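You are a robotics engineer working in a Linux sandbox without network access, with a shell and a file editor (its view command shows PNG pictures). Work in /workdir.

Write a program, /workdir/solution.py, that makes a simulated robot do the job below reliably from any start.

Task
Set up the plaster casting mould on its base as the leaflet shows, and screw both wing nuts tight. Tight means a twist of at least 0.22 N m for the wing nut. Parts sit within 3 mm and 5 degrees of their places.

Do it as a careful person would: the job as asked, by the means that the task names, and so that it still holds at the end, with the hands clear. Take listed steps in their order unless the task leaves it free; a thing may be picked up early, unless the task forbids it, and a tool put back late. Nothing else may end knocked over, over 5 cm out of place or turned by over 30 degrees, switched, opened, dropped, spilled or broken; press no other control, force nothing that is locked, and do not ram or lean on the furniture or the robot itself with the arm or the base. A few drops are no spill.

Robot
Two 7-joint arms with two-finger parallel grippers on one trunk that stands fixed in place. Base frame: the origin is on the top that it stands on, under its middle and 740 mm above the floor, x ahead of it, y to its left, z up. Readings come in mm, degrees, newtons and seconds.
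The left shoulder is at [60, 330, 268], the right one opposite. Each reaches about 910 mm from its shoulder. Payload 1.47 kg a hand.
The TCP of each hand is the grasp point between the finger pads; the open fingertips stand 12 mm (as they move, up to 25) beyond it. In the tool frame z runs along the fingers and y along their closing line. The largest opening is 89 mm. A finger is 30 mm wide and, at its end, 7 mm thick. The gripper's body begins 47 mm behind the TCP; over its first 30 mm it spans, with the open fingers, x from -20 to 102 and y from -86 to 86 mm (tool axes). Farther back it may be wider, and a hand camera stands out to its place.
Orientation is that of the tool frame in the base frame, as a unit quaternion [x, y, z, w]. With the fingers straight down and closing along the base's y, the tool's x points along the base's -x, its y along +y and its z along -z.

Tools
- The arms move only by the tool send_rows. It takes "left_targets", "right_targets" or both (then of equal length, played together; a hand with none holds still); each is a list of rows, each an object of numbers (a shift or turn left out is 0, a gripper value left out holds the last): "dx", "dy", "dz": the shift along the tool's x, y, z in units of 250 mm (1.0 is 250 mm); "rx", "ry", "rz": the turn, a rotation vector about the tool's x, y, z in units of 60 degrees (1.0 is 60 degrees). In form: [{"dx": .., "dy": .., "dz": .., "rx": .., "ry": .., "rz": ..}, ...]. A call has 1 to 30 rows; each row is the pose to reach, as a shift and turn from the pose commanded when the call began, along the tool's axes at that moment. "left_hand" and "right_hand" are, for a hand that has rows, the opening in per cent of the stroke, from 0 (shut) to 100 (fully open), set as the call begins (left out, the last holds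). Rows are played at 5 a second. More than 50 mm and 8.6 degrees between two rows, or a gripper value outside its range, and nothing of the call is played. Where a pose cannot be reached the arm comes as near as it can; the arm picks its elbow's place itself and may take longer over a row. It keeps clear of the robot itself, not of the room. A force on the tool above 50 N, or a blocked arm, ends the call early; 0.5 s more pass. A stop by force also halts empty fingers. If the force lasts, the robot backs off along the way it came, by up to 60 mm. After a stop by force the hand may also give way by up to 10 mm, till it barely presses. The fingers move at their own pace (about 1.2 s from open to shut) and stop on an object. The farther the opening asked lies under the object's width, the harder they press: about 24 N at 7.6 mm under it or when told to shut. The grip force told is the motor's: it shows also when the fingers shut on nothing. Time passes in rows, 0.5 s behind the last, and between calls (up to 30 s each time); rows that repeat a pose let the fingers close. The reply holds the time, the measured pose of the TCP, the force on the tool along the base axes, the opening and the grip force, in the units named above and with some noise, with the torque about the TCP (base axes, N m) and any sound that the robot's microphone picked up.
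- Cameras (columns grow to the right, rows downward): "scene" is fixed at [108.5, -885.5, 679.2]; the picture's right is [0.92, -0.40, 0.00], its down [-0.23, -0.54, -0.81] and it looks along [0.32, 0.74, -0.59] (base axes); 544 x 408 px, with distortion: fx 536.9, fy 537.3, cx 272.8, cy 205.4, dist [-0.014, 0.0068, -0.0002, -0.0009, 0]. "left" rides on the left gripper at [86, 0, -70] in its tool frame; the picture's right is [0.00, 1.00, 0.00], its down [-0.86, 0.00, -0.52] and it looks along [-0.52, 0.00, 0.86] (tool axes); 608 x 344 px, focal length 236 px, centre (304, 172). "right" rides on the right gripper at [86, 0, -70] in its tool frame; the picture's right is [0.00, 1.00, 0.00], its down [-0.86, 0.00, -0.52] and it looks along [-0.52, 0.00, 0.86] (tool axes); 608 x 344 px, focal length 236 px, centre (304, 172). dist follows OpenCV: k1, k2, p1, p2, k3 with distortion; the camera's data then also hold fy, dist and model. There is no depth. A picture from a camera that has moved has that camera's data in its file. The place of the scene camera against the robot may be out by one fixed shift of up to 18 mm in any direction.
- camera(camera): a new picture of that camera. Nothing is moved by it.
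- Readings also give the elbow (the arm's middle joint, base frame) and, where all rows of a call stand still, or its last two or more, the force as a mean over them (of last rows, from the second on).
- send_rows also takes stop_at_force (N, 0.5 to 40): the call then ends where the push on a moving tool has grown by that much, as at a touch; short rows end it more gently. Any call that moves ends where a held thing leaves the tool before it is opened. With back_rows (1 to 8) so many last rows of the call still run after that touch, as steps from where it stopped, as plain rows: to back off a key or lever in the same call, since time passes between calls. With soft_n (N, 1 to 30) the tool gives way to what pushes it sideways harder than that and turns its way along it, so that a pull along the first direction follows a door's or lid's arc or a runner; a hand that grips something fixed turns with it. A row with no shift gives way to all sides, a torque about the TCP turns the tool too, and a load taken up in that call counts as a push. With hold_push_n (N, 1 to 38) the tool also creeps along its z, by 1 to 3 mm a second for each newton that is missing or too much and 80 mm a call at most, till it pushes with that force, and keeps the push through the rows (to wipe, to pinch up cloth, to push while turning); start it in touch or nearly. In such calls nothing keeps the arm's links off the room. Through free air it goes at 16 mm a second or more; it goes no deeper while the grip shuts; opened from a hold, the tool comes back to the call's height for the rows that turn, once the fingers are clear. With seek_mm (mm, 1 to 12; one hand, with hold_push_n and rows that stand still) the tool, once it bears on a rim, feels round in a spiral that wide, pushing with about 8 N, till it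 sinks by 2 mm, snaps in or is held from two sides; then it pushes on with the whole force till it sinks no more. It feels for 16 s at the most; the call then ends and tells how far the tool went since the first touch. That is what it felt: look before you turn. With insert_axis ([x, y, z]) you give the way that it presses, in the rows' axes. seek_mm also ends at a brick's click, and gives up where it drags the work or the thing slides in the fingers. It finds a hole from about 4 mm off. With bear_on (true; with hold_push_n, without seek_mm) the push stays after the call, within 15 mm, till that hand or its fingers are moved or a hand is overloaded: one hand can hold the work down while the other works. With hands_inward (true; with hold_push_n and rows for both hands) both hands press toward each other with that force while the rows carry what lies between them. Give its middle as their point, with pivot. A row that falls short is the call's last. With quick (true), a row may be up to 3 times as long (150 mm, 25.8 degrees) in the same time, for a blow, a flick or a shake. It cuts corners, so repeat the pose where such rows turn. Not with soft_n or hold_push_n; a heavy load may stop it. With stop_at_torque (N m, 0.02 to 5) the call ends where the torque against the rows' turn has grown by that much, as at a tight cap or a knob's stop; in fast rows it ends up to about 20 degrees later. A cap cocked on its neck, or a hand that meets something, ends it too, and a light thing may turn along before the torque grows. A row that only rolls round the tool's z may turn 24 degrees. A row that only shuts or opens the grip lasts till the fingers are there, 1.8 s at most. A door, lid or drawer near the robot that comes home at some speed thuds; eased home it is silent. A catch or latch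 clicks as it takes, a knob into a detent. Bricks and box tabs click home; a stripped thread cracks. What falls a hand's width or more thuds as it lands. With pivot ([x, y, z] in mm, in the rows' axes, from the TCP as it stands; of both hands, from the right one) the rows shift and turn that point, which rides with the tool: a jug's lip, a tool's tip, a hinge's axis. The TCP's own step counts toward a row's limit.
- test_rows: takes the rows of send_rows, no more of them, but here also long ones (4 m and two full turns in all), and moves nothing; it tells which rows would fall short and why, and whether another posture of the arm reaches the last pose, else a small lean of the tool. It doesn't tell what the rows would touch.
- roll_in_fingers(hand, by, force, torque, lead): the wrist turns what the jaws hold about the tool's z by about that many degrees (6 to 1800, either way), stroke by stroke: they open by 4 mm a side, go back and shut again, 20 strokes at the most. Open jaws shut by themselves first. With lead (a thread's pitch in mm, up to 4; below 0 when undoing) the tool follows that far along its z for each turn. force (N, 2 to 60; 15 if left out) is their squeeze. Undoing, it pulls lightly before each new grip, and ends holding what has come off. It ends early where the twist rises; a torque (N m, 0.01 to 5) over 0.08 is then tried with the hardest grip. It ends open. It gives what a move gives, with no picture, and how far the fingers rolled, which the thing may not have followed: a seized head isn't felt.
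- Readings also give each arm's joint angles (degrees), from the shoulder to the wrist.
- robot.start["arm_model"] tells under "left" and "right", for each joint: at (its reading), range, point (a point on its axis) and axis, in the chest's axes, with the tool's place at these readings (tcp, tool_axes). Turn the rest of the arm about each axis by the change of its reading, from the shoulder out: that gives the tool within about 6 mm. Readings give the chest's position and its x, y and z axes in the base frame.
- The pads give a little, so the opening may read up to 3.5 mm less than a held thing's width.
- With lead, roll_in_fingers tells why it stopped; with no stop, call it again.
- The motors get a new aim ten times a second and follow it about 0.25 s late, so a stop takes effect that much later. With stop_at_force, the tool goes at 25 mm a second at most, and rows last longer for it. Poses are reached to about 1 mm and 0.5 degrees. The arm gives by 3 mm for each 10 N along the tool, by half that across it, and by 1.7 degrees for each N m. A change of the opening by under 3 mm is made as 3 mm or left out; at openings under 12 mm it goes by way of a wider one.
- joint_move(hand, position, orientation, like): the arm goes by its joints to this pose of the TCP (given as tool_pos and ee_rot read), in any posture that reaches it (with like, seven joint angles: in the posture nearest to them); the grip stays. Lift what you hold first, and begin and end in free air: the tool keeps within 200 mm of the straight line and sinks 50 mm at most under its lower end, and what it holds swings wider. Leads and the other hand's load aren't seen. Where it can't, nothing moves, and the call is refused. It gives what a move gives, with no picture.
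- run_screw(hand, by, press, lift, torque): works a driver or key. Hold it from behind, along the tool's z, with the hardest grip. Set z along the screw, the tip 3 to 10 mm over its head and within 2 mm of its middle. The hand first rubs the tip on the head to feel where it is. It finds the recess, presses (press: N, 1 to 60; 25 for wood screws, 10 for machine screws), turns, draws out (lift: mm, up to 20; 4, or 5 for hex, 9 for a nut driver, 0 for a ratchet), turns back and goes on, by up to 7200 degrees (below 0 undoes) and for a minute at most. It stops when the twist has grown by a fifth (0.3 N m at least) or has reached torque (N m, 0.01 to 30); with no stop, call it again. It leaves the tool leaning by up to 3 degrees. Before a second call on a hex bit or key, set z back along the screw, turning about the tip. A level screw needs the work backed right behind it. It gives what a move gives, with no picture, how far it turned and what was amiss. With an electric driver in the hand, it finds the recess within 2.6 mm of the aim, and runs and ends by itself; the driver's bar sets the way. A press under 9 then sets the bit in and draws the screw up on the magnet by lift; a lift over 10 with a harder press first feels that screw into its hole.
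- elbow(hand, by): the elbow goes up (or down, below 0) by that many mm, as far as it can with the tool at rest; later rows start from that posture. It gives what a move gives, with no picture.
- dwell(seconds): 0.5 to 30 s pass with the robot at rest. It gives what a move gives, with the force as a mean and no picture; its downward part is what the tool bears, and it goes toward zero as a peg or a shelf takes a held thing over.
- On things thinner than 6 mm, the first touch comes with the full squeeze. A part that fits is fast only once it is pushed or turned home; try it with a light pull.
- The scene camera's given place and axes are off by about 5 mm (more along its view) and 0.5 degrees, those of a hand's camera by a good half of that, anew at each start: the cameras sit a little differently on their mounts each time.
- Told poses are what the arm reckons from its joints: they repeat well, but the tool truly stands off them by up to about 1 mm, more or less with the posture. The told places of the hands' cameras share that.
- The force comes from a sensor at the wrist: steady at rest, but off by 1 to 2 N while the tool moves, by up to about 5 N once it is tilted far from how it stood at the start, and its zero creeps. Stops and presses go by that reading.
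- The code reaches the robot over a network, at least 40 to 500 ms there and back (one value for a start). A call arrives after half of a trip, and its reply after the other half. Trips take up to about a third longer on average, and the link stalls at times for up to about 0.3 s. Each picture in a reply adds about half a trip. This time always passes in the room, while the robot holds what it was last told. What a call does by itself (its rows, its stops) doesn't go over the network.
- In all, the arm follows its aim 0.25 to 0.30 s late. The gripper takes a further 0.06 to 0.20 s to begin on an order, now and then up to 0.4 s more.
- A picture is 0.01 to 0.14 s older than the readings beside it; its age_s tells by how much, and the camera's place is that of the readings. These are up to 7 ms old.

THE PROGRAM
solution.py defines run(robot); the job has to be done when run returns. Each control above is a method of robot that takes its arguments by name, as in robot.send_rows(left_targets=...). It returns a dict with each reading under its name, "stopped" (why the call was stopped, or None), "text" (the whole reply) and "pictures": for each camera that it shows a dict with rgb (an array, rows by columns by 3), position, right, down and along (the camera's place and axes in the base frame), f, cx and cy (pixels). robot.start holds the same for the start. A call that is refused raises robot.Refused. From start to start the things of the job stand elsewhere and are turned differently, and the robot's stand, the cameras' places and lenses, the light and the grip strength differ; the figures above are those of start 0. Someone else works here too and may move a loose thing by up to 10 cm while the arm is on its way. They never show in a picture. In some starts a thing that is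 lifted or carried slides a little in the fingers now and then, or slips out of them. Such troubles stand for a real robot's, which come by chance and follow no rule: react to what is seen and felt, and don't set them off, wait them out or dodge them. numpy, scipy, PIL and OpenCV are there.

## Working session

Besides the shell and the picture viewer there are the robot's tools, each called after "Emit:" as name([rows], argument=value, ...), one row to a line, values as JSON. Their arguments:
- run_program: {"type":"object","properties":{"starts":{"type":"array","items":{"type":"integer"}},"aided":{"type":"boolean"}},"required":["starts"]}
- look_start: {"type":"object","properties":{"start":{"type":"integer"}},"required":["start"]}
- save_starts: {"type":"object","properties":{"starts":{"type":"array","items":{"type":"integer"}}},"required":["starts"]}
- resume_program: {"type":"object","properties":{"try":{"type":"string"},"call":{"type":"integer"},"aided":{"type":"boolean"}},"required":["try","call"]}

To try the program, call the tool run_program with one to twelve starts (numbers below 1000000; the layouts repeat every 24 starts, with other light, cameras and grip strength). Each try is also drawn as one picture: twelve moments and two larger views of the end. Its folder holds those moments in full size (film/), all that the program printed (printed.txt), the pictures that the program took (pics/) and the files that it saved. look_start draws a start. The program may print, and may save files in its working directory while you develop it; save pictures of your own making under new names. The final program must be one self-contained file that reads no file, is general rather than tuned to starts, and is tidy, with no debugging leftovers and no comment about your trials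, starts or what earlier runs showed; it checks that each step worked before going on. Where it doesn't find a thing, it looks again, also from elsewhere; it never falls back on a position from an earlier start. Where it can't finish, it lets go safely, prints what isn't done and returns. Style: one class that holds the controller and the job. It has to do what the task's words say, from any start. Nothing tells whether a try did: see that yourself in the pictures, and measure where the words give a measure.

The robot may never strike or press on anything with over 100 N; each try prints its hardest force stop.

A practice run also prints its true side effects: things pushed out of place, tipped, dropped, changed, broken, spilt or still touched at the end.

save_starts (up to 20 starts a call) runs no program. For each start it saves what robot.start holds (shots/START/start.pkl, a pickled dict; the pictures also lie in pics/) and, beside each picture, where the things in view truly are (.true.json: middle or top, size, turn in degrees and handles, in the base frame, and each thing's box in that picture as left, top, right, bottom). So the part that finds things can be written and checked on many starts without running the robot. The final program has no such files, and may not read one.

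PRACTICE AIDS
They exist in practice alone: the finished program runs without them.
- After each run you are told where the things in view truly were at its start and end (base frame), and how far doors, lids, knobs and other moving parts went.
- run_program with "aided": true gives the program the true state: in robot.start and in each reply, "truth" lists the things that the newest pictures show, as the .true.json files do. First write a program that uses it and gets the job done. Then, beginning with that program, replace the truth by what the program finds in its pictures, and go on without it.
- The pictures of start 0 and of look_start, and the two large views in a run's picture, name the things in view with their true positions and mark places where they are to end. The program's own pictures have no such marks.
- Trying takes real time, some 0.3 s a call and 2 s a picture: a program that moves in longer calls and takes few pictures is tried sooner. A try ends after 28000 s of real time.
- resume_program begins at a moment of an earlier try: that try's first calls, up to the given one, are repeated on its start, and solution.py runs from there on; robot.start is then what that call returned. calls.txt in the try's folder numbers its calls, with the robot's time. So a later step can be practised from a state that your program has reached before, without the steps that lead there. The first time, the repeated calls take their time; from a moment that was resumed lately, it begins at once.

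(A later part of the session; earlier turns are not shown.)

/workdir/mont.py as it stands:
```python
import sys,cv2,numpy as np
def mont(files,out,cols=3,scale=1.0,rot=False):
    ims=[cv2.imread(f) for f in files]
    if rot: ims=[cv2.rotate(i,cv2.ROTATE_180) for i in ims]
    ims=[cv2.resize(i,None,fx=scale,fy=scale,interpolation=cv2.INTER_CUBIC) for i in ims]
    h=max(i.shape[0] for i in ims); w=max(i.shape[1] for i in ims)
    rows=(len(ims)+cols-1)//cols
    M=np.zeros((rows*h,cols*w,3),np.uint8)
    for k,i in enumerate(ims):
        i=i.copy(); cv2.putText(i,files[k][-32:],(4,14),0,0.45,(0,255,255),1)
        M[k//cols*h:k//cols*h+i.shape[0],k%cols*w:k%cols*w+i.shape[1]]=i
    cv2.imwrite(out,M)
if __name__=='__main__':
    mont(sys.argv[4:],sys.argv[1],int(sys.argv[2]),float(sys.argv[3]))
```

```bash
cd /workdir; sed -n 1250,1711p solution.py
```

```text
            return tool if height is None else shift(*back * (height - tool[2, 3]) / back[2]) @ tool

        self.tried[way.name] += 0.3
        self.rise(hand)
        self.set_gap(hand, way.gap)
        views, planned = [], target()
        hover = max(carry(part.pose, part.kind.shape.corners)[:, 2].max() + 45, planned[2, 3] + 20)
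        if not (self.travel(hand, self.overhead(hand, planned), way.angles) and self.reaches(hand, target(hover), planned)):
            self.tried[way.name] += 3
            return False
        for height in (TRAVEL_HEIGHT, hover):
            if views:
                self.approach(hand, target(height))
            views.append(self.picture(hand))
            self.follow(part, views)
            if apart(FINGER_ENDS, target(), planned) > 15:
                return False
        self.tried[way.name] += 1
        self.approach(hand, target(self.aim[hand][2, 3]))
        if self.feel(hand, target(), 3.0, 5.0) < 2.0:
            self.set_gap(hand, 0)
            if grip_holds(grip, self.gap(hand)):
                return True
            self.set_gap(hand, way.gap)
        self.lose(part)
        raise RuntimeError(f"the grip on the {part.kind.name} failed")

    def take(self, way):
        if self.reach_for(way):
            source = unrolled(way.part.kind, way.part.pose)
            slid = (inverse(self.tool(way.hand)) @ source @ way.grip.pose)[:3, 3] * (1, 0, 1)
            self.load = Record(hand=way.hand, part=way.part, grip=way.grip, source=source,
                               held=shift(*slid) @ inverse(way.grip.pose))
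            self.rise(way.hand)
        return self.load is not None

    def check_load(self):
        load = self.load
        if load and not grip_holds(load.grip, self.gap(load.hand)):
            self.reading = self.robot.dwell(seconds=1.5)
            if self.gap(load.hand) > 1.5:
                load.grip = Record(pose=load.grip.pose, width=self.gap(load.hand) + 1)
                raise RuntimeError(f"the {load.part.kind.name} has twisted in the fingers")
            self.load = None
            self.lose(load.part, self.tool(load.hand) @ load.held)
            raise RuntimeError(f"the {load.part.kind.name} slipped out of the fingers")

    def look_at_load(self):
        """Takes a picture and finds in it how the load now sits between the fingers."""
        load = self.load
        view = self.picture(load.hand)
        load.part.pose = locate_held(view, load.part.kind, view.tool @ load.held, load.grip.width)
        view.slid = apart(FINGER_ENDS, view.tool, load.part.pose @ inverse(load.held)) > 6
        load.held = inverse(view.tool) @ load.part.pose
        view.blockers.append((load.part.kind.shape, load.part.pose))
        return view

    def carry_to(self, goals, sweep=0):
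        """Brings the load over the goal that is easiest to reach; tells which that is."""
        load = self.load
        tools = [shift(z=load.part.kind.slack) @ goal @ inverse(load.held) for goal in goals]
        angles, _, costs = self.ease(load.hand, tools, [[load.grip.width + 4]] * len(goals), load.part, sweep)
        for best in np.argsort(costs)[:np.isfinite(costs).sum()]:
            tool = tools[best]
            if self.travel(load.hand, self.overhead(load.hand, tool), angles[best]) and self.reaches(load.hand, tool):
                return best
        raise RuntimeError(f"the {load.part.kind.name} can't be brought to its place")

    def let_go(self, load):
        """Opens the fingers as far as there is room for them, up to a little more than is needed."""
        self.load = None
        roomy = clearance(hand_shape(load.grip.width + 14), self.tool(load.hand), self.obstacles(load.part)) > 1
        self.set_gap(load.hand, load.grip.width + (14 if roomy else 5))

    def lay(self, pose, tool):
        """Lowers the hand toward the tool pose till the load rests, in about that pose, and lets go of it."""
        load, self.load = self.load, None
        self.feel(load.hand, shift(z=-4) @ tool, 1.5, 3.0)
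        self.let_go(load)
        load.part.pose = pose
        self.rise(load.hand)

    def set_down(self, goals):
        """Puts the load down in one of the goal poses; chooses anew if it slides in the fingers."""
        load = self.load
        for _ in range(4):
            goal = goals[self.carry_to(goals)]
            for height in (60, 25):
                if self.look_at_load().slid:
                    break
                self.approach(load.hand, shift(z=height) @ goal @ inverse(load.held))
            else:
                return self.lay(goal, goal @ inverse(load.held))
        raise RuntimeError(f"the {load.part.kind.name} keeps sliding in the fingers")

    def put_back(self):
        """Takes the load back the way it came, however it now sits in the fingers."""
        hand, tool = self.load.hand, self.load.source @ self.load.grip.pose
        overhead = self.overhead(hand, tool)
        if not self.travel(hand, overhead, postures(self.arms[hand], tool[None], overhead[None])[0][0]):
            tool = raised(self.aim[hand], tool[2, 3])
        for height in (80, 25):
            self.feel(hand, shift(z=height) @ tool)
        self.lay(self.load.source, tool)

    def hand_over(self, meetings):
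        """Passes the load to the other hand."""
        load, giver, taker = self.load, self.load.hand, other_than(self.load.hand)
        for meeting in meetings[:5]:
            grip = meeting.grip
            if not self.travel(giver, meeting.pose @ inverse(load.held), meeting.giving):
                continue
            self.set_gap(taker, grip.width + 22)
            if not self.swing(taker, meeting.pose @ grip.pose @ BACKED_OFF, meeting.taking):
                continue
            self.look_at_load()
            for back in (35, 0):
                self.approach(taker, load.part.pose @ grip.pose @ shift(z=-back))
            self.set_gap(taker, 0)
            if grip_holds(grip, self.gap(taker)):
                self.load = Record(hand=taker, part=load.part, grip=grip, source=meeting.lay, held=inverse(grip.pose))
                self.withdraw(giver, load.grip.width + 16)
                return
            self.withdraw(taker, grip.width + 22)
        raise RuntimeError(f"the {load.part.kind.name} can't be passed to the other hand")

    def withdraw(self, hand, gap):
        self.set_gap(hand, gap)
        self.move(hand, self.aim[hand] @ BACKED_OFF)
        self.park(hand)

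    def relay(self, part, goals=(), sweep=0):
        """Lays the part upright on a free spot, where a grip is to be had that brings it to its goals.

        A lying nut is let go leaning, so that it tips onto its hub; other parts are turned over between the hands."""
        kind, source, spots = part.kind, unrolled(part.kind, part.pose), self.free_spots(part)
        self.tried[id(part)] += 1
        later = [(other.kind.shape, other.pose) for other in self.parts
                 if other.seat is not None and other.kind.stage > kind.stage]
        if clearance(kind.shape, shift(z=12) @ source, later) < -2:
            raise RuntimeError(f"the {kind.name} is out of its place, and other parts hold it down")
        if goals and spots:
            onward = self.ways(part, spots, goals, [grip for grip in kind.grips if grip.cost < 4], sweep, 6)
            spots = [spots[number] for number in sorted({way.source for way in onward})] or spots
        if not spots:
            raise RuntimeError(f"there is no room for the {kind.name}")
        grips = odd_grips(kind, source) + (kind.grips if source[2, 2] > 0.7 else [])
        rests = ((NUT_LEANING, 0), (NUT_LYING, 14)) if lying_nut(kind, source) else ((np.eye(4), 0),)
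        plans = [(way.cost + detour, way, rest) for rest, detour in rests
                 for way in self.ways(part, [source], [spot @ rest for spot in spots], grips)[:1]]
        cost, way, rest = min(plans, key=lambda plan: plan[0], default=(np.inf, None, np.eye(4)))
        meetings = []
        if cost > 22 and kind is not WING_NUT:
            for giving in self.takes(part, [source], grips)[:12]:
                meetings = self.meetings(giving, spots)
                if meetings:
                    way = giving
                    break
        if way is None:
            self.lose(part)
            raise RuntimeError(f"no grip on the {kind.name} is within reach")
        if self.take(way):
            if meetings:
                self.hand_over(meetings)
            self.set_down([spot @ rest for spot in spots])
            if rest is NUT_LEANING:
                part.pose = part.pose @ inverse(rest) @ shift(y=6)

    def fetch(self, kind, seat, sweep=0):
        """Takes up a loose part of that kind, with a grip that can bring it to the seat."""
        loose = [part for part in self.parts if part.kind is kind and part.seat is None]
        if all(part.pose is None for part in loose):
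            self.search(loose[0])
        loose = [part for part in loose if part.pose is not None]
        for _ in range(16):
            goals = variants(kind, self.base.pose @ seat)
            ways = [way for part in loose if part.pose[2, 2] > 0.7
                    for way in self.ways(part, [part.pose], goals, kind.grips, sweep)]
            if not ways:
                self.relay(min(loose, key=lambda part: self.tried[id(part)]), goals, sweep)
            elif self.take(min(ways, key=lambda way: way.cost)):
                return
        raise RuntimeError(f"no grip brings the {kind.name} to its place")

    def press_home(self, above, wide):
        """Lowers the load to above(0), keeping wide at first; tells how far above its seat it ends."""
        hand, kind = self.load.hand, self.load.part.kind

        def short():
            return self.tool(hand)[2, 3] - above(0)[2, 3]

        def push():
            self.feel(hand, shift(z=-short() - 4) @ self.aim[hand], 2.0, 12.0)

        if not wide or self.feel(hand, above(8, wide), 2.0, 5.0) < 2:
            if wide:
                self.move(hand, above(8))
            self.feel(hand, above(-1.5), 2.0, 5.0)
        down = (-self.aim[hand][2, :3]).tolist()
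        if kind.bored:
            for seeking in ({}, {"seek_mm": 4.0}):
                if short() > kind.entry - 5:
                    self.play(hand, [np.zeros(6)] * 4, hold_push_n=5.0, insert_axis=down, **seeking)
            if kind.slack < short() < kind.entry - 5:
                push()
        elif kind.shape is not MOULD and short() < kind.entry - 8:
            push()
            if short() > 1:
                wiggle = np.c_[WIGGLE @ self.base.pose[:3, :3].T @ self.aim[hand][:3, :3], 0 * WIGGLE]
                self.play(hand, wiggle, hold_push_n=4.0, insert_axis=down)
                push()
        return short()

    def insert(self, seat, sweep=0):
        """Lowers the load into its seat on the base, feeling around where it doesn't go in at once; tells its seat."""
        load, kind = self.load, self.load.part.kind
        outward, slack = unit(seat[:3, 3] * (1, 1, 0)), kind.slack

        def above(height, out=0.0, peck=(0, 0)):
            return self.base.pose @ shift(*np.r_[peck, height] + out * outward) @ seat @ inverse(load.held)

        def watch():
            views[1:] = [self.look_at_load()]
            before = self.base.pose
            self.follow(self.base, views)
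            return apart(BASE, self.base.pose, before) < 12 and not views[-1].slid

        for _ in range(4):
            seat, views = variants(kind, seat)[self.carry_to(variants(kind, self.base.pose @ seat), sweep)], []
            if not watch():
                continue
            self.approach(load.hand, above(kind.hover))
            for peck in kind.pecks:
                if not watch():
                    break
                self.approach(load.hand, above(kind.entry + 3, kind.wide, peck))
                short = self.press_home(partial(above, peck=peck), kind.wide * outward.any())
                if short <= slack:
                    if kind.shape is MOULD:
                        self.move(load.hand, shift(*1.5 * self.base.pose[:3, :3] @ outward) @ self.aim[load.hand])
                    return seat
                if kind is LONG and short < 8:
                    slack = min(slack + 1.5, 7)  # it may have slid in the fingers unseen, and be home already
                self.move(load.hand, shift(z=kind.hover - short) @ self.aim[load.hand])
                views.clear()
                if kind.shape is MOULD and 2.5 < short - kind.entry < 9:
                    # It met the pegs too early, so it hangs lower in the fingers than it seemed to.
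                    load.held = shift(*(kind.entry - short) * self.aim[load.hand][2, :3]) @ load.held
                    break
            else:
                break
        raise RuntimeError(f"the {kind.name} doesn't go into its place")

    def stand_back(self, hand):
        """Draws the hand up from the base and sees where that now is; gives the views."""
        self.move(hand, shift(z=55) @ self.aim[hand])
        views = [self.picture(hand)]
        self.follow(self.base, views)
        return views

    def confirm(self, hand, part, seat):
        """Makes sure that the part just let go is in its seat."""
        part.pose = self.base.pose @ seat
        kind, views = part.kind, self.stand_back(hand)
        wanted, free = self.base.pose @ seat, 0.1 if kind.bored else 1.0
        ranges = span(6, 1) * free, span(3, 1) * free, np.arange(0, 9, 2), [0], [0], [0]
        pose, sharp = locate(views, kind, wanted, level_frame(kind, wanted), ranges, (3 * free, 3 * free, 2, 0.5, 1, 1),
                             self.obstacles(part))
        off = carry(pose, kind.shape.corners) - carry(wanted, kind.shape.corners)
        if sharp < 0.2 or length(off * (0.5, 0.5, 1)).max() > (4.5 if kind in (LONG, END) else 3.5):
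            self.lose(part, wanted)
            raise RuntimeError(f"the {kind.name} doesn't seem to sit in its place")
        part.seat, part.pose = seat, wanted

    def place(self, kind, seat):
        self.fetch(kind, seat)
        load = self.load
        seat = self.insert(seat)
        self.let_go(load)
        self.confirm(load.hand, load.part, seat)

    # ------------------------------------------------------------ the wing nuts

    def twist(self, hand):
        """The torque that the hand feels about the upright, as a mean of several readings."""
        readings = []
        for seconds in (1.0, 0.5, 0.5, 0.5):
            self.reading = self.robot.dwell(seconds=seconds)
            readings.append(self.reading[hand + "_wrist_torque"][2])
        return np.mean(readings)

    def roll(self, hand, degrees, pace=22.5, sink=0.0, **options):
        count = int(np.ceil(abs(degrees) / pace))
        return self.play(hand, np.linspace(0, [0, 0, sink, 0, 0, degrees], count + 1)[1:], **options)

    def roll_back(self, hand, goal):
        """Opens the fingers past the wings and goes half a turn back, to the goal."""
        self.set_gap(hand, PAST_WINGS)
        way = step_of(inverse(self.aim[hand]) @ goal)
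        way[3:] = 0, 0, wrap(heading(self.aim[hand]) - heading(goal) + 180) - 180
        self.play(hand, np.linspace(0, way, 10)[1:])
        if length((self.aim[hand] - self.tool(hand))[:3, 3]) > 1:
            self.aim[hand] = self.tool(hand)
        self.move(hand, goal)

    def run_down(self, hand, start):
        """Turns the nut on in strokes of half a turn, and by small steps once it resists.

        Gives its last twist if it got tight after enough turns to have come down onto its clamp, and else None."""
        strokes, wary, twists, progress = 0, 0, [0.0, 0.0], [-np.inf] * 5
        idle = self.reading[hand + "_wrist_torque"][2]
        for _ in range(90):
            turned = wrap(heading(start) - heading(self.tool(hand)) - 90) + 90
            if turned > 175:
                strokes, turned = strokes + 1, turned - 180
                self.tried["half turns"] += 1
                self.roll_back(hand, shift(z=max(4 - strokes * PITCH / 2, 0)) @ start @ turn(Z, turned))
                idle = self.reading[hand + "_wrist_torque"][2]
                self.set_gap(hand, 0)
            progress.append(180 * strokes + turned)
            if not 12 < self.gap(hand) < 24 or strokes > 30 or progress[-1] < progress[-6] + 3:
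                break
            if wary:
                twists.append(self.twist(hand) - idle)
                if twists[-1] > TIGHT_ONCE or np.mean(twists[-3:]) > TIGHT_THRICE:
                    return twists[-1] if self.tried["half turns"] * PITCH / 2 > 0.7 * (THREAD_TOP - CLAMP_TOP) else None
                wary -= twists[-1] < 0.1
                self.roll(hand, np.clip((TIGHT_ONCE - twists[-1]) * 40, 3, 8), 4)
            elif strokes in (0, 1, 16, 17):
                wary = 7 * (not self.roll(hand, 180 - turned, 12, hold_push_n=4.0, stop_at_torque=0.12))
            else:
                wary = 7 * (not self.roll(hand, 180 - turned, sink=PITCH / 2, stop_at_torque=0.12))
        return None

    def regrip(self, nut):
        """Grips a nut that is on its stud already, with room to turn it; tells with which hand."""
        for way in self.takes(nut, [nut.pose], WING_NUT.grips):
            angles, _, costs = self.ease(way.hand, [nut.pose @ way.grip.pose], [[way.gap]], nut, SWEEP)
            way.angles = angles[0]
            if np.isfinite(costs[0]) and self.reach_for(way):
                return way.hand
        raise RuntimeError("the wing nut on the stud is out of reach")

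    def screw(self, kind, seat):
        nut = self.loose_at(kind, seat)
        if nut:
            hand = self.regrip(nut)
        else:
            self.fetch(kind, seat, SWEEP)
            hand, nut = self.load.hand, self.load.part
            self.insert(seat, SWEEP)
            nut.pose, self.load = self.tool(hand) @ self.load.held, None
            self.update(self.base, shift(*(nut.pose - self.base.pose @ seat)[:2, 3]) @ self.base.pose)
        stud = shift(*nut.pose[:2, 3], CLAMP_TOP)
        start = stud @ shift(z=1) @ turn(Z, heading(self.aim[hand]) + 180) @ kind.grips[0].pose
        if length(self.aim[hand][:2, 2]) > 0.04:
            self.set_gap(hand, 26)
            self.move(hand, shift(z=4.5) @ start)
            self.set_gap(hand, 0)
        twist = self.run_down(hand, start)
        self.set_gap(hand, PAST_WINGS)
        if twist is None:
            self.lose(nut, stud)
            raise RuntimeError("the wing nut doesn't get tight")
        print(f"A wing nut is tight, at {twist:.2f} N m.")
        nut.seat = raised(seat, CLAMP_TOP) @ turn(Z, heading(self.tool(hand)) + WING_LAG - heading(self.base.pose))
        self.stand_back(hand)

    # ------------------------------------------------------------ the job

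    def leaflet_steps(self):
        """What goes where on the base, in the leaflet's order."""
        near = -np.sign(self.base.pose[0, 1])
        ends = [turn(Z, yaw) for yaw in (0, 180)]
        return [(self.place, BLUE, shift(0, -PEG_Y * near, BASE_TOP)), (self.place, PINK, shift(0, PEG_Y * near, BASE_TOP)),
                *[(self.place, LONG, shift(0, y, GROOVE_FLOOR)) for y in (0, GROOVE_Y, -GROOVE_Y)],
                *[(self.place, END, end @ shift(-NOTCH_X, 0, BASE_TOP) @ turn(Z, 90)) for end in ends],
                *[(self.place, BLOCK, end @ shift(-STUD_X, 0, BASE_TOP)) for end in ends],
                *[(self.screw, WING_NUT, end @ shift(-STUD_X, 0, THREAD_TOP)) for end in ends]]

    def undone(self):
        return [(action, kind, seat) for action, kind, seat in self.steps if not any(
            part.kind is kind and part.seat is not None and length((part.seat - seat)[:2, 3]) < 5 for part in self.parts)]

    def loose_at(self, kind, seat):
        """The part of that kind, if any, that has got to the seat without being counted as set there."""
        wanted = self.base.pose @ seat
        for part in self.parts:
            if part.kind is kind and part.seat is None and part.pose is not None:
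                if kind is WING_NUT and part.pose[2, 2] > 0.9 and length((part.pose - wanted)[:3, 3] * (1, 1, 0.3)) < 4:
                    return part
                if apart(kind.shape, nearest_variant(kind, part.pose, wanted), wanted) < 3:
                    return part
        return None

    def tidy_up(self):
        """Empties the hands, finds what is lost, and counts as set what turns out to be in its seat."""
        for hand in HANDS:
            self.rise(hand)
        if self.load:
            self.put_back()
            if self.base.pose is not None:
                self.inspect(self.look_around(self.base.pose[:3, 3]))
        for part in [self.base, *self.parts]:
            if part.lost is not None:
                views = self.search(part)
                if self.near_base(part.pose[:3, 3]) and not self.inspect(views):
                    raise RuntimeError("a part has been knocked out of its place")
        for _, kind, seat in self.undone():
            part = self.loose_at(kind, seat)
            if part and kind is not WING_NUT:
                part.seat = nearest_variant(kind, seat, inverse(self.base.pose) @ part.pose)
        self.clear_base()

    def clear_base(self):
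        """Takes off the base what has no place where it lies and, until a nut is on, what belongs to later steps."""
        undone = self.undone()
        started = [self.loose_at(kind, seat) for _, kind, seat in undone]
        if undone and not any(started) and sum(kind is WING_NUT for _, kind, _ in undone) == WING_NUT.count:
            for part in self.parts:
                if part.kind.stage > undone[0][1].stage:
                    part.seat = None
        loose = [part for part in self.parts if part.seat is None and part.pose is not None and id(part) not in map(id, started)]
        for part in sorted(loose, key=lambda part: -carry(part.pose, part.kind.shape.middle)[2]):
            while clearance(WORK_SPACE, self.base.pose, [(part.kind.shape, part.pose)]) < 0 and self.tried[id(part)] < 8:
                self.relay(part)

    def work_on(self):
        """Does the steps that are left, in their order, and looks the whole over."""
        if not self.steps:
            self.take_stock()
            self.steps = self.leaflet_steps()
        self.tidy_up()
        for action, kind, seat in self.undone():
            action(kind, seat)
            self.tried.clear()
        if not self.inspect(self.look_around(self.base.pose[:3, 3])):
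            raise RuntimeError("a part is out of its place")

    def leave(self):
        """Puts back what a hand still holds, and takes both hands clear."""
        for _ in range(3):
            with suppress(RuntimeError):
                if self.load:
                    self.put_back()
        for hand in HANDS:
            self.park(hand)

    def do_job(self):
        for _ in range(MOST_SETBACKS):
            try:
                self.work_on()
                break
            except (RuntimeError, ValueError, self.robot.Refused) as setback:
                print("Setback:", setback)
        self.leave()
        missing = [kind.name for _, kind, _ in self.undone()] if self.steps else ["all parts"]
        print("Not set or not tight: " + ", ".join(missing) if missing else "The mould is set up and both wing nuts are tight.")


def run(robot):
    MouldSetter(robot).do_job()
```

```bash
cd /workdir; python mont.py v/end522.png 2 1.0 runs/057_start522/pics/58{2,4,6,8}_right.png runs/057_start522/pics/59{0,2}_right.png
```

```text
(no output)
```

View /workdir/v/end522.png

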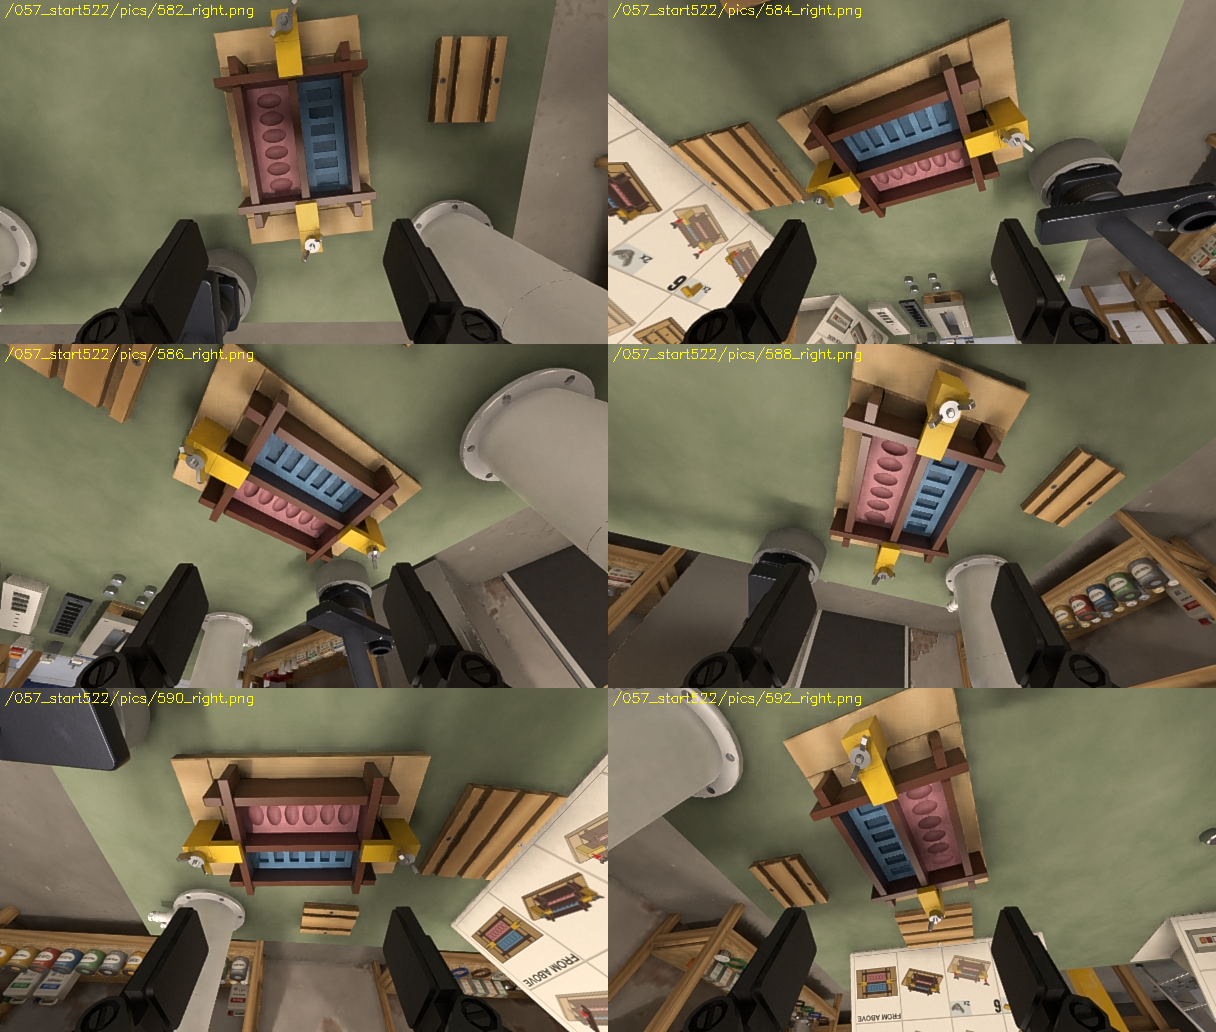

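```bash
cd /workdir; ls runs/058_start522 runs/058_start522/film runs/058_start522/pics | head -60; sed -n 300,395p runs/057_start522/calls.txt | cut -c1-170
```

```text
runs/058_start522:
calls.txt
film
film.png
pics
printed.txt
solution.py

runs/058_start522/film:
00_0s.png
01_29s.png
02_99s.png
03_134s.png
04_171s.png
05_242s.png
06_305s.png
07_427s.png
08_530s.png
09_663s.png
10_905s.png
11_982s.png

runs/058_start522/pics:
442_right.json
442_right.png
448_right.json
448_right.png
454_right.json
454_right.png
459_right.json
459_right.png
464_right.json
464_right.png
469_right.json
469_right.png
474_right.json
474_right.png
479_right.json
479_right.png
484_right.json
484_right.png
490_right.json
490_right.png
495_right.json
495_right.png
500_right.json
500_right.png
505_right.json
505_right.png
510_right.json
510_right.png
515_right.json
515_right.png
520_right.json
520_right.png
526_right.json
526_right.png
531_right.json
531_right.png
536_right.json
300 692.2 s send_rows
301 694.8 s send_rows
302 695.7 s send_rows
303 697.2 s send_rows
304 702.0 s send_rows
305 703.9 s send_rows
306 706.5 s send_rows
307 707.5 s send_rows
308 709.2 s send_rows
309 712.1 s send_rows
310 714.1 s send_rows
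311 716.6 s send_rows
312 717.5 s send_rows
313 719.2 s send_rows
314 722.4 s send_rows
315 724.4 s send_rows
316 726.9 s send_rows
317 727.8 s send_rows
318 729.5 s send_rows
319 732.4 s send_rows
320 734.1 s send_rows
321 736.8 s send_rows
322 737.7 s send_rows
323 739.4 s send_rows
324 742.5 s send_rows
325 744.0 s send_rows
326 746.6 s send_rows
327 747.5 s send_rows
328 749.4 s send_rows
329 752.2 s send_rows
330 754.2 s send_rows
331 756.7 s send_rows
332 757.6 s send_rows
333 759.3 s send_rows
334 762.5 s send_rows
335 764.0 s send_rows
336 766.5 s send_rows
337 767.4 s send_rows
338 769.1 s send_rows
339 772.3 s send_rows
340 774.4 s send_rows
341 777.2 s send_rows
342 778.1 s send_rows
343 779.8 s send_rows
344 782.6 s send_rows
345 784.5 s send_rows
346 787.2 s send_rows
347 788.1 s send_rows
348 789.8 s send_rows
349 792.6 s send_rows
350 794.1 s send_rows
351 796.6 s send_rows
352 797.6 s send_rows
353 799.5 s send_rows
354 802.2 s send_rows
355 803.5 s send_rows
356 806.1 s send_rows
357 807.0 s send_rows
358 808.8 s send_rows
359 810.0 s send_rows
360 811.8 s dwell
361 813.0 s dwell
362 814.2 s dwell
363 815.4 s dwell
364 816.5 s send_rows
365 818.2 s dwell
366 819.5 s dwell
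367 820.7 s dwell
368 821.9 s dwell
369 823.0 s send_rows
370 824.7 s dwell
371 825.9 s dwell
372 827.1 s dwell
373 828.3 s dwell
374 829.4 s send_rows
375 831.1 s dwell
376 832.3 s dwell
377 833.5 s dwell
378 834.7 s dwell
379 835.6 s send_rows
380 837.3 s dwell
381 838.5 s dwell
382 839.7 s dwell
383 840.9 s dwell
384 841.8 s send_rows
385 843.5 s dwell
386 844.7 s dwell
387 845.9 s dwell
388 847.1 s dwell
389 848.7 s send_rows
390 849.8 s send_rows
391 850.0 s camera
392 856.5 s send_rows
393 857.8 s send_rows
394 860.7 s joint_move
395 860.9 s test_rows
```

```bash
cd /workdir; python mont.py v/rep522.png 2 1.0 runs/058_start522/film/0{7,8,9}_*.png runs/058_start522/film/10*.png runs/058_start522/pics/442_right.png runs/058_start522/pics/448_right.png; cat runs/058_start522/printed.txt | head -30; sed -n 255,300p runs/057_start522/calls.txt | tr '\n' ';'
```

```text
held [0.35, 0.24, 0.18, 0.07, 0.06, 0.06] hand 121.7 nut [(142.0, 82.0)] base [6.0] gap 15.2
open [0.01, 0.0, 0.0] hand 139.1 nut [(142.0, 82.0)] base [6.0] gap 46.4
shut [-0.02, -0.01, -0.02] hand 139.1 nut [(142.0, 82.0)] base [6.0] gap 15.9
0.08 [-0.02, -0.05, -0.02] hand 136.6 nut [(142.0, 82.0)] base [6.0] gap 15.9
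0.01 [-0.03, -0.06, -0.04] hand 133.3 nut [(142.0, 82.0)] base [6.0] gap 15.6
-0.03 [-0.09, -0.08, -0.06] hand 130.2 nut [(142.0, 82.0)] base [6.0] gap 15.6
-0.16 [-0.11, -0.1, -0.07] hand 126.9 nut [(142.0, 82.0)] base [6.0] gap 15.2
-0.05 [-0.06, -0.08, -0.1] hand 124.0 nut [(143.0, 82.0)] base [6.0] gap 15.2
0.32 [0.21, 0.22, 0.13] hand 122.0 nut [(142.0, 82.0)] base [6.0] gap 15.2
0.62 [0.32, 0.51, 0.38] hand 119.2 nut [(139.0, 82.0)] base [6.0] gap 15.6
0.52 [0.32, 0.36, 0.23] hand 116.2 nut [(136.0, 82.0)] base [5.0] gap 15.6
0.74 [0.38, 0.34, 0.21] hand 113.5 nut [(134.0, 82.0)] base [5.0] gap 15.6
0.69 [0.42, 0.31, 0.48] hand 110.5 nut [(131.0, 82.0)] base [3.0] gap 15.6
0.53 [0.45, 0.25, 0.39] hand 106.8 nut [(127.0, 82.0)] base [1.0] gap 15.6
0.48 [0.52, 0.48, 0.39] hand 104.3 nut [(125.0, 82.0)] base [0.0] gap 15.6
0.35 [0.28, 0.21, 0.36] hand 100.9 nut [(121.0, 82.0)] base [-3.0] gap 15.6
0.37 [0.41, 0.46, 0.4] hand 98.1 nut [(119.0, 82.0)] base [-4.0] gap 15.6
0.75 [0.65, 0.35, 0.42] hand 95.5 nut [(116.0, 82.0)] base [-6.0] gap 15.6
0.62 [0.45, 0.43, 0.27] hand 92.1 nut [(113.0, 82.0)] base [-8.0] gap 15.6
0.72 [0.54, 0.52, 0.26] hand 89.0 nut [(110.0, 82.0)] base [-9.0] gap 15.6
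0.54 [0.46, 0.45, 0.33] hand 86.0 nut [(107.0, 82.0)] base [-11.0] gap 15.6
255 566.7 s test_rows;256 566.9 s camera;257 574.6 s send_rows;258 574.8 s camera;259 581.3 s send_rows;260 587.0 s joint_move;261 587.2 s test_rows;262 587.4 s camera;263 595.6 s send_rows;264 595.9 s camera;265 598.6 s send_rows;266 601.9 s send_rows;267 603.5 s send_rows;268 605.6 s send_rows;269 606.2 s test_rows;270 609.6 s joint_move;271 613.2 s joint_move;272 613.4 s test_rows;273 613.6 s camera;274 619.7 s send_rows;275 619.9 s camera;276 622.4 s send_rows;277 627.1 s send_rows;278 628.4 s send_rows;279 630.6 s send_rows;280 632.4 s send_rows;281 639.0 s joint_move;282 639.2 s test_rows;283 639.4 s camera;284 647.4 s send_rows;285 647.6 s camera;286 650.0 s send_rows;287 653.3 s send_rows;288 654.9 s send_rows;289 657.1 s send_rows;290 663.1 s joint_move;291 663.3 s test_rows;292 663.5 s camera;293 669.3 s send_rows;294 669.5 s camera;295 673.0 s send_rows;296 674.6 s send_rows;297 676.2 s send_rows;298 686.2 s send_rows;299 690.4 s send_rows;300 692.2 s send_rows;
```

View /workdir/v/rep522.png

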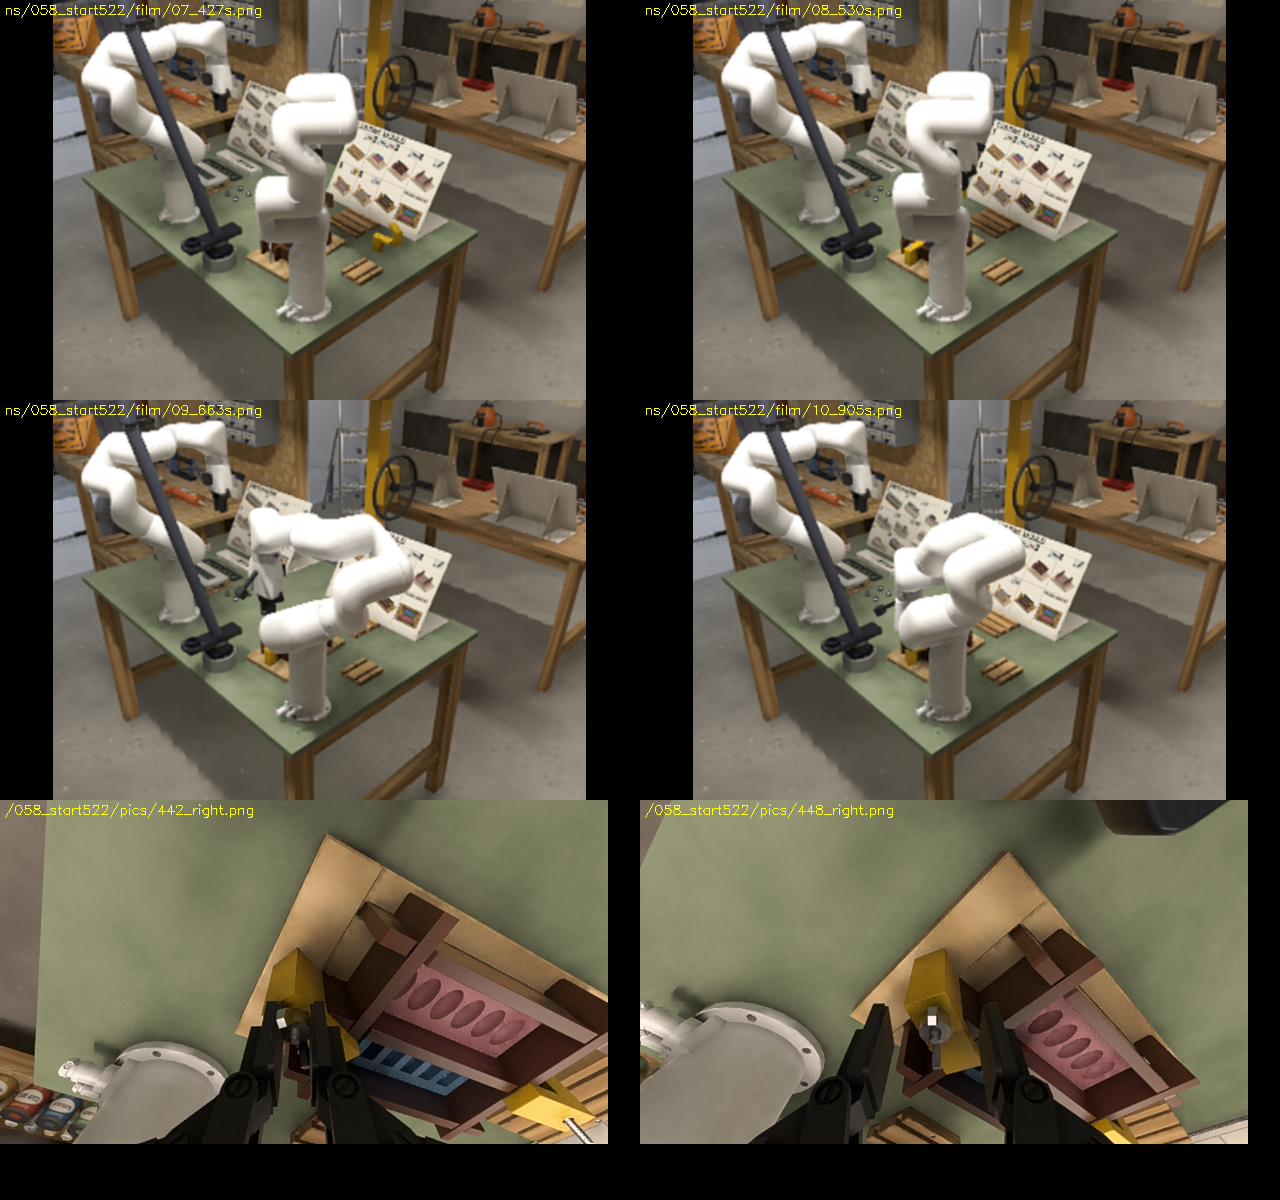

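```bash
cd /workdir; cat runs/059_start522/solution.py | head -40; cat runs/059_start522/printed.txt | head -20
```

```text
import numpy as np
from scipy.spatial.transform import Rotation
def run(robot):
    s = robot.start
    hand = min(("left", "right"), key=lambda h: s[h + "_tool_pos"][2])
    def look(tag, r):
        t = robot.camera(camera=hand)["truth"]
        p = np.array(r[hand + "_tool_pos"])
        nut = [x for x in t if "nut" in x["name"] and np.hypot(*(np.array(x["centre"]) - p)[:2]) < 15]
        base = [x["yaw"] for x in t if "base" in x["name"]]
        R = Rotation.from_quat(r[hand + "_ee_rot"]).as_matrix()
        print(tag, "hand %.1f" % np.degrees(np.arctan2(R[1, 0], R[0, 0])), "nut", [(x["yaw"], x["centre"][2]) for x in nut], "base", base, "clamp", [x["yaw"] for x in t if "clamp" in x["name"]], "z", p[2], "gap", r[hand + "_finger_gap"])
    def rest(n=3): return [robot.dwell(seconds=1.0)[hand + "_wrist_torque"][2] for _ in range(n)]
    look("held %s" % rest(6), s)
    r = robot.send_rows(**{hand + "_targets": [dict(rz=0)], hand + "_hand": 52})
    r = robot.send_rows(**{hand + "_targets": [dict(rz=-0.1), dict(rz=-0.2), dict(rz=-0.3)]})
    look("open %s" % rest(), r)
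    r = robot.send_rows(**{hand + "_targets": [dict(rz=0)], hand + "_hand": 0})
    look("shut %s" % rest(), r)
    for k in range(14):
        r = robot.send_rows(**{hand + "_targets": [dict(rz=1 / 60), dict(rz=2 / 60), dict(rz=3 / 60)]})
        look("%.2f %s" % (r[hand + "_wrist_torque"][2], rest()), r)
held [0.35, 0.24, 0.18, 0.07, 0.06, 0.06] hand 121.7 nut [(142.0, 82.0)] base [6.0] clamp [-175.0, -19.0] z 98.7 gap 15.2
open [0.01, 0.0, 0.0] hand 139.0 nut [(142.0, 82.0)] base [6.0] clamp [-175.0, -19.0] z 98.6 gap 46.4
shut [0.02, -0.02, 0.0] hand 138.9 nut [(142.0, 82.0)] base [6.0] clamp [-175.0, -19.0] z 98.6 gap 15.9
0.08 [-0.02, -0.06, -0.04] hand 136.3 nut [(142.0, 82.0)] base [6.0] clamp [-175.0, -19.0] z 98.5 gap 15.9
0.04 [-0.06, -0.08, -0.04] hand 133.3 nut [(142.0, 82.0)] base [6.0] clamp [-175.0, -19.0] z 98.5 gap 15.6
-0.03 [-0.09, -0.09, -0.06] hand 130.0 nut [(142.0, 82.0)] base [6.0] clamp [-175.0, -19.0] z 98.4 gap 15.6
0.01 [-0.03, -0.09, -0.11] hand 127.3 nut [(142.0, 82.0)] base [6.0] clamp [-175.0, -19.0] z 98.4 gap 15.6
-0.02 [-0.11, -0.06, -0.06] hand 123.9 nut [(143.0, 82.0)] base [6.0] clamp [-175.0, -19.0] z 98.4 gap 15.2
0.28 [0.21, 0.11, 0.32] hand 121.9 nut [(142.0, 82.0)] base [6.0] clamp [-175.0, -19.0] z 98.4 gap 15.2
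0.66 [0.3, 0.37, 0.26] hand 119.2 nut [(139.0, 82.0)] base [6.0] clamp [-175.0, -19.0] z 98.4 gap 15.6
0.53 [0.61, 0.28, 0.4] hand 116.5 nut [(137.0, 82.0)] base [5.0] clamp [-175.0, -19.0] z 98.4 gap 15.6
0.58 [0.64, 0.31, 0.43] hand 113.3 nut [(133.0, 82.0)] base [5.0] clamp [-175.0, -19.0] z 98.4 gap 15.6
0.82 [0.39, 0.39, 0.23] hand 110.8 nut [(131.0, 82.0)] base [4.0] clamp [-176.0, -20.0] z 98.4 gap 15.6
0.49 [0.36, 0.45, 0.39] hand 106.8 nut [(127.0, 82.0)] base [2.0] clamp [-178.0, -22.0] z 98.4 gap 15.6
0.79 [0.38, 0.36, 0.3] hand 104.2 nut [(125.0, 82.0)] base [1.0] clamp [-179.0, -23.0] z 98.4 gap 15.6
0.63 [0.38, 0.4, 0.42] hand 101.3 nut [(122.0, 82.0)] base [-1.0] clamp [179.0, -25.0] z 98.4 gap 15.6
0.47 [0.38, 0.34, 0.25] hand 98.3 nut [(119.0, 82.0)] base [-3.0] clamp [177.0, -27.0] z 98.4 gap 15.6
```

```bash
cd /workdir; cat > /tmp/peek.py <<'EOF'
import numpy as np
from scipy.spatial.transform import Rotation
def run(robot):
    s = robot.start
    hand = min(("left", "right"), key=lambda h: s[h + "_tool_pos"][2])
    print(s["text"][:900])
    t = robot.camera(camera=hand)["truth"]
    t += robot.camera(camera="scene")["truth"]
    for x in t:
        if any(k in x["name"] for k in ("clamp", "nut", "base")) and x["centre"][1] < 100:
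            print(x["name"], x["centre"], x["yaw"])
EOF
cp /tmp/peek.py solution.py
```

```text
(no output)
```

Emit:
resume_program(try="057_start522", call=354, aided=true)

```text
start 522: the program ran to its end; ended at 790 s after 2 calls; force stops 0; side effects: cast nut0 is still touched; picture: runs/060_start522/film.png
truly, at the start (base frame, mm): mould base middle [208.0, -114.0, 44.0], turned 6.0 degrees; pink bead mould middle [158.0, 39.0, 10.0], turned -7.0 degrees; blue dentil mould middle [99.0, 151.0, 10.0], turned -89.0 degrees; long board middle [417.0, -115.0, 31.0], turned -90.0 degrees; long board middle [457.0, -115.0, 31.0], turned -90.0 degrees; long board middle [497.0, -115.0, 31.0], turned -90.0 degrees; end board middle [280.0, -304.0, 28.0], turned 0.0 degrees; clamp block middle [408.0, -290.0, 27.0], turned -83.0 degrees; end board middle [280.0, -346.0, 28.0], turned 0.0 degrees; clamp block middle [483.0, -278.0, 27.0], turned 63.0 degrees; wing nut middle [302.0, 209.0, 8.0], turned 40.0 degrees; wing nut middle [378.0, 229.0, 8.0], turned -77.0 degrees; mould leaflet middle [624.0, -115.0, 133.0], turned -90.0 degrees
truly, at the end (base frame, mm): mould base middle [211.0, -112.0, 44.0], turned 6.0 degrees; pink bead mould middle [208.0, -83.0, 28.0], turned 6.0 degrees; blue dentil mould middle [214.0, -140.0, 28.0], turned -174.0 degrees; long board middle [218.0, -169.0, 38.0], turned -174.0 degrees; long board middle [206.0, -54.0, 38.0], turned 6.0 degrees; long board middle [212.0, -112.0, 38.0], turned -174.0 degrees; end board middle [141.0, -119.0, 40.0], turned 96.0 degrees; clamp block middle [307.0, -103.0, 45.0], turned -175.0 degrees; end board middle [283.0, -104.0, 40.0], turned 96.0 degrees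; clamp block middle [114.0, -129.0, 45.0], turned -18.0 degrees; wing nut middle [100.0, -123.0, 82.0], turned -155.0 degrees; wing nut middle [333.0, 184.0, 8.0], turned -57.0 degrees; dimmer knob middle [320.0, 344.0, 7.0], turned -90.0 degrees; dimmer knob middle [260.0, 344.0, 7.0], turned -90.0 degrees; dimmer knob middle [320.0, 290.0, 7.0], turned -90.0 degrees; dimmer knob middle [260.0, 290.0, 7.0], turned -90.0 degrees
t: 789.5
left_tool_pos: [300.4, 400.1, 329.8]
left_ee_rot: [1.0, 0.001, 0.0, 0.0]
left_wrist_force: [-0.6, -0.4, -0.4]
left_wrist_torque: [0.06, -0.09, -0.02]
left_finger_gap: 23.2
left_gripper_force: 0.1
left_joint angles: [-15.8, -45.2, -0.3, 137.3, -0.2, 87.8, -15.9]
left_elbow: [-103.9, 284.0, 512.0]
right_tool_pos: [100.3, -123.5, 97.7]
right_ee_rot: [0.999, 0.044, -0.009, -0.005]
right_wrist_force: [-0.2, 0.4, -0.6]
right_wrist_torque: [-0.15, -0.04, 0.04]
right_finger_gap: 15.2
right_gripper_force: 28.0
right_joint angles: [50.3, -53.4, 36.2, 175.3, 35.6, 57.4, 47.8]
right_elbow: [-98.0, -472.0, 477.0]
right joints allow a turn about the tool's z of: [10.0, -300.0]
chest position: [-0.0, 0.1, 268.0]
chest axes: [[1.0, 0.0, 0.0], [0.0, 1.0, 0.0], [0.0, 0.0, 1.0]]
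mould base [211.0, -112.0, 44.0] 6.0
clamp block [307.0, -103.0, 45.0] -175.0
clamp block [114.0, -129.0, 45.0] -18.0
wing nut [100.0, -123.0, 82.0] -155.0
mould base [211.0, -112.0, 44.0] 6.0
clamp block [307.0, -103.0, 45.0] -175.0
clamp block [114.0, -129.0, 45.0] -18.0
wing nut [100.0, -123.0, 82.0] -155.0
```

```bash
cd /workdir; cp final_057.py solution.py
```

```text
(no output)
```

```bash
cd /workdir; cp /tmp/peek.py solution.py
```

```text
(no output)
```

Emit:
resume_program(try="057_start522", call=295, aided=true)

```text
start 522: the program ran to its end; ended at 673 s after 2 calls; force stops 0; side effects: cast nut0 is still touched; picture: runs/061_start522/film.png
truly, at the start (base frame, mm): mould base middle [208.0, -114.0, 44.0], turned 6.0 degrees; pink bead mould middle [158.0, 39.0, 10.0], turned -7.0 degrees; blue dentil mould middle [99.0, 151.0, 10.0], turned -89.0 degrees; long board middle [417.0, -115.0, 31.0], turned -90.0 degrees; long board middle [457.0, -115.0, 31.0], turned -90.0 degrees; long board middle [497.0, -115.0, 31.0], turned -90.0 degrees; end board middle [280.0, -304.0, 28.0], turned 0.0 degrees; clamp block middle [408.0, -290.0, 27.0], turned -83.0 degrees; end board middle [280.0, -346.0, 28.0], turned 0.0 degrees; clamp block middle [483.0, -278.0, 27.0], turned 63.0 degrees; wing nut middle [302.0, 209.0, 8.0], turned 40.0 degrees; wing nut middle [378.0, 229.0, 8.0], turned -77.0 degrees; mould leaflet middle [624.0, -115.0, 133.0], turned -90.0 degrees
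truly, at the end (base frame, mm): mould base middle [211.0, -112.0, 44.0], turned 6.0 degrees; pink bead mould middle [208.0, -83.0, 28.0], turned 6.0 degrees; blue dentil mould middle [214.0, -140.0, 28.0], turned -174.0 degrees; long board middle [217.0, -169.0, 38.0], turned -174.0 degrees; long board middle [206.0, -54.0, 38.0], turned 6.0 degrees; long board middle [212.0, -111.0, 38.0], turned -174.0 degrees; end board middle [141.0, -119.0, 40.0], turned 96.0 degrees; clamp block middle [307.0, -103.0, 45.0], turned -175.0 degrees; end board middle [282.0, -104.0, 40.0], turned 96.0 degrees; clamp block middle [115.0, -120.0, 45.0], turned 6.0 degrees; wing nut middle [99.0, -122.0, 101.0], turned -175.0 degrees; wing nut middle [333.0, 184.0, 8.0], turned -57.0 degrees; dimmer knob middle [320.0, 344.0, 7.0], turned -90.0 degrees; dimmer knob middle [260.0, 344.0, 7.0], turned -90.0 degrees; dimmer knob middle [320.0, 290.0, 7.0], turned -90.0 degrees; dimmer knob middle [260.0, 290.0, 7.0], turned -90.0 degrees
t: 672.6
left_tool_pos: [300.4, 400.1, 329.8]
left_ee_rot: [1.0, 0.001, 0.0, 0.0]
left_wrist_force: [-0.6, -0.5, -0.1]
left_wrist_torque: [0.07, -0.08, -0.01]
left_finger_gap: 23.2
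left_gripper_force: 0.1
left_joint angles: [-15.8, -45.2, -0.3, 137.3, -0.2, 87.8, -15.9]
left_elbow: [-103.9, 284.0, 512.0]
right_tool_pos: [99.4, -122.5, 117.3]
right_ee_rot: [-0.047, 0.999, 0.001, 0.001]
right_wrist_force: [0.0, 0.2, -0.3]
right_wrist_torque: [-0.01, -0.01, 0.0]
right_finger_gap: 15.9
right_gripper_force: 28.0
right_joint angles: [79.5, -49.9, -0.2, 174.9, -0.3, 55.0, -105.8]
right_elbow: [26.0, -517.0, 497.0]
right joints allow a turn about the tool's z of: [240.0, -120.0]
chest position: [-0.0, 0.1, 268.0]
chest axes: [[1.0, 0.0, 0.0], [0.0, 1.0, 0.0], [0.0, 0.0, 1.0]]
mould base [211.0, -112.0, 44.0] 6.0
clamp block [307.0, -103.0, 45.0] -175.0
clamp block [115.0, -120.0, 45.0] 6.0
wing nut [99.0, -122.0, 101.0] -175.0
mould base [211.0, -112.0, 44.0] 6.0
clamp block [307.0, -103.0, 45.0] -175.0
clamp block [115.0, -120.0, 45.0] 6.0
wing nut [99.0, -122.0, 101.0] -175.0
```

```bash
cd /workdir; cp final_057.py solution.py
```

```text
(no output)
```

```bash
cd /workdir; cp /tmp/peek.py solution.py
```

```text
(no output)
```

Emit:
resume_program(try="057_start522", call=324, aided=true)

```text
start 522: the program ran to its end; ended at 735 s after 2 calls; force stops 0; side effects: cast nut0 is still touched; picture: runs/062_start522/film.png
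truly, at the start (base frame, mm): mould base middle [208.0, -114.0, 44.0], turned 6.0 degrees; pink bead mould middle [158.0, 39.0, 10.0], turned -7.0 degrees; blue dentil mould middle [99.0, 151.0, 10.0], turned -89.0 degrees; long board middle [417.0, -115.0, 31.0], turned -90.0 degrees; long board middle [457.0, -115.0, 31.0], turned -90.0 degrees; long board middle [497.0, -115.0, 31.0], turned -90.0 degrees; end board middle [280.0, -304.0, 28.0], turned 0.0 degrees; clamp block middle [408.0, -290.0, 27.0], turned -83.0 degrees; end board middle [280.0, -346.0, 28.0], turned 0.0 degrees; clamp block middle [483.0, -278.0, 27.0], turned 63.0 degrees; wing nut middle [302.0, 209.0, 8.0], turned 40.0 degrees; wing nut middle [378.0, 229.0, 8.0], turned -77.0 degrees; mould leaflet middle [624.0, -115.0, 133.0], turned -90.0 degrees
truly, at the end (base frame, mm): mould base middle [212.0, -112.0, 44.0], turned 6.0 degrees; pink bead mould middle [208.0, -83.0, 28.0], turned 6.0 degrees; blue dentil mould middle [214.0, -140.0, 28.0], turned -174.0 degrees; long board middle [218.0, -169.0, 38.0], turned -174.0 degrees; long board middle [207.0, -54.0, 38.0], turned 6.0 degrees; long board middle [212.0, -111.0, 38.0], turned -174.0 degrees; end board middle [142.0, -119.0, 40.0], turned 96.0 degrees; end board middle [283.0, -104.0, 40.0], turned 96.0 degrees; clamp block middle [115.0, -121.0, 45.0], turned 6.0 degrees; wing nut middle [100.0, -123.0, 85.0], turned -156.0 degrees; wing nut middle [333.0, 184.0, 8.0], turned -57.0 degrees; dimmer knob middle [320.0, 344.0, 7.0], turned -90.0 degrees; dimmer knob middle [260.0, 344.0, 7.0], turned -90.0 degrees; dimmer knob middle [320.0, 290.0, 7.0], turned -90.0 degrees; dimmer knob middle [260.0, 290.0, 7.0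], turned -90.0 degrees; grid frame middle [363.0, 544.0, 4.0], turned -90.0 degrees
t: 733.8
left_tool_pos: [300.4, 400.1, 329.8]
left_ee_rot: [1.0, 0.001, 0.0, 0.0]
left_wrist_force: [-0.7, -0.4, -0.4]
left_wrist_torque: [0.07, -0.1, -0.02]
left_finger_gap: 23.2
left_gripper_force: 0.1
left_joint angles: [-15.8, -45.2, -0.3, 137.3, -0.2, 87.8, -15.9]
left_elbow: [-103.9, 284.0, 512.0]
right_tool_pos: [100.4, -123.2, 99.1]
right_ee_rot: [0.999, 0.042, -0.009, -0.004]
right_wrist_force: [-3.1, 1.8, -0.3]
right_wrist_torque: [0.01, -0.07, 0.03]
right_finger_gap: 15.2
right_gripper_force: 28.0
right_joint angles: [50.1, -53.5, 36.1, 175.1, 35.5, 57.7, 48.0]
right_elbow: [-99.0, -471.0, 476.0]
right joints allow a turn about the tool's z of: [10.0, -300.0]
chest position: [-0.0, 0.1, 268.0]
chest axes: [[1.0, 0.0, 0.0], [0.0, 1.0, 0.0], [0.0, 0.0, 1.0]]
mould base [212.0, -112.0, 44.0] 6.0
clamp block [115.0, -121.0, 45.0] 6.0
wing nut [100.0, -123.0, 85.0] -156.0
mould base [212.0, -112.0, 44.0] 6.0
clamp block [115.0, -121.0, 45.0] 6.0
wing nut [100.0, -123.0, 85.0] -156.0
```

```bash
cd /workdir; cp final_057.py solution.py
```

```text
(no output)
```

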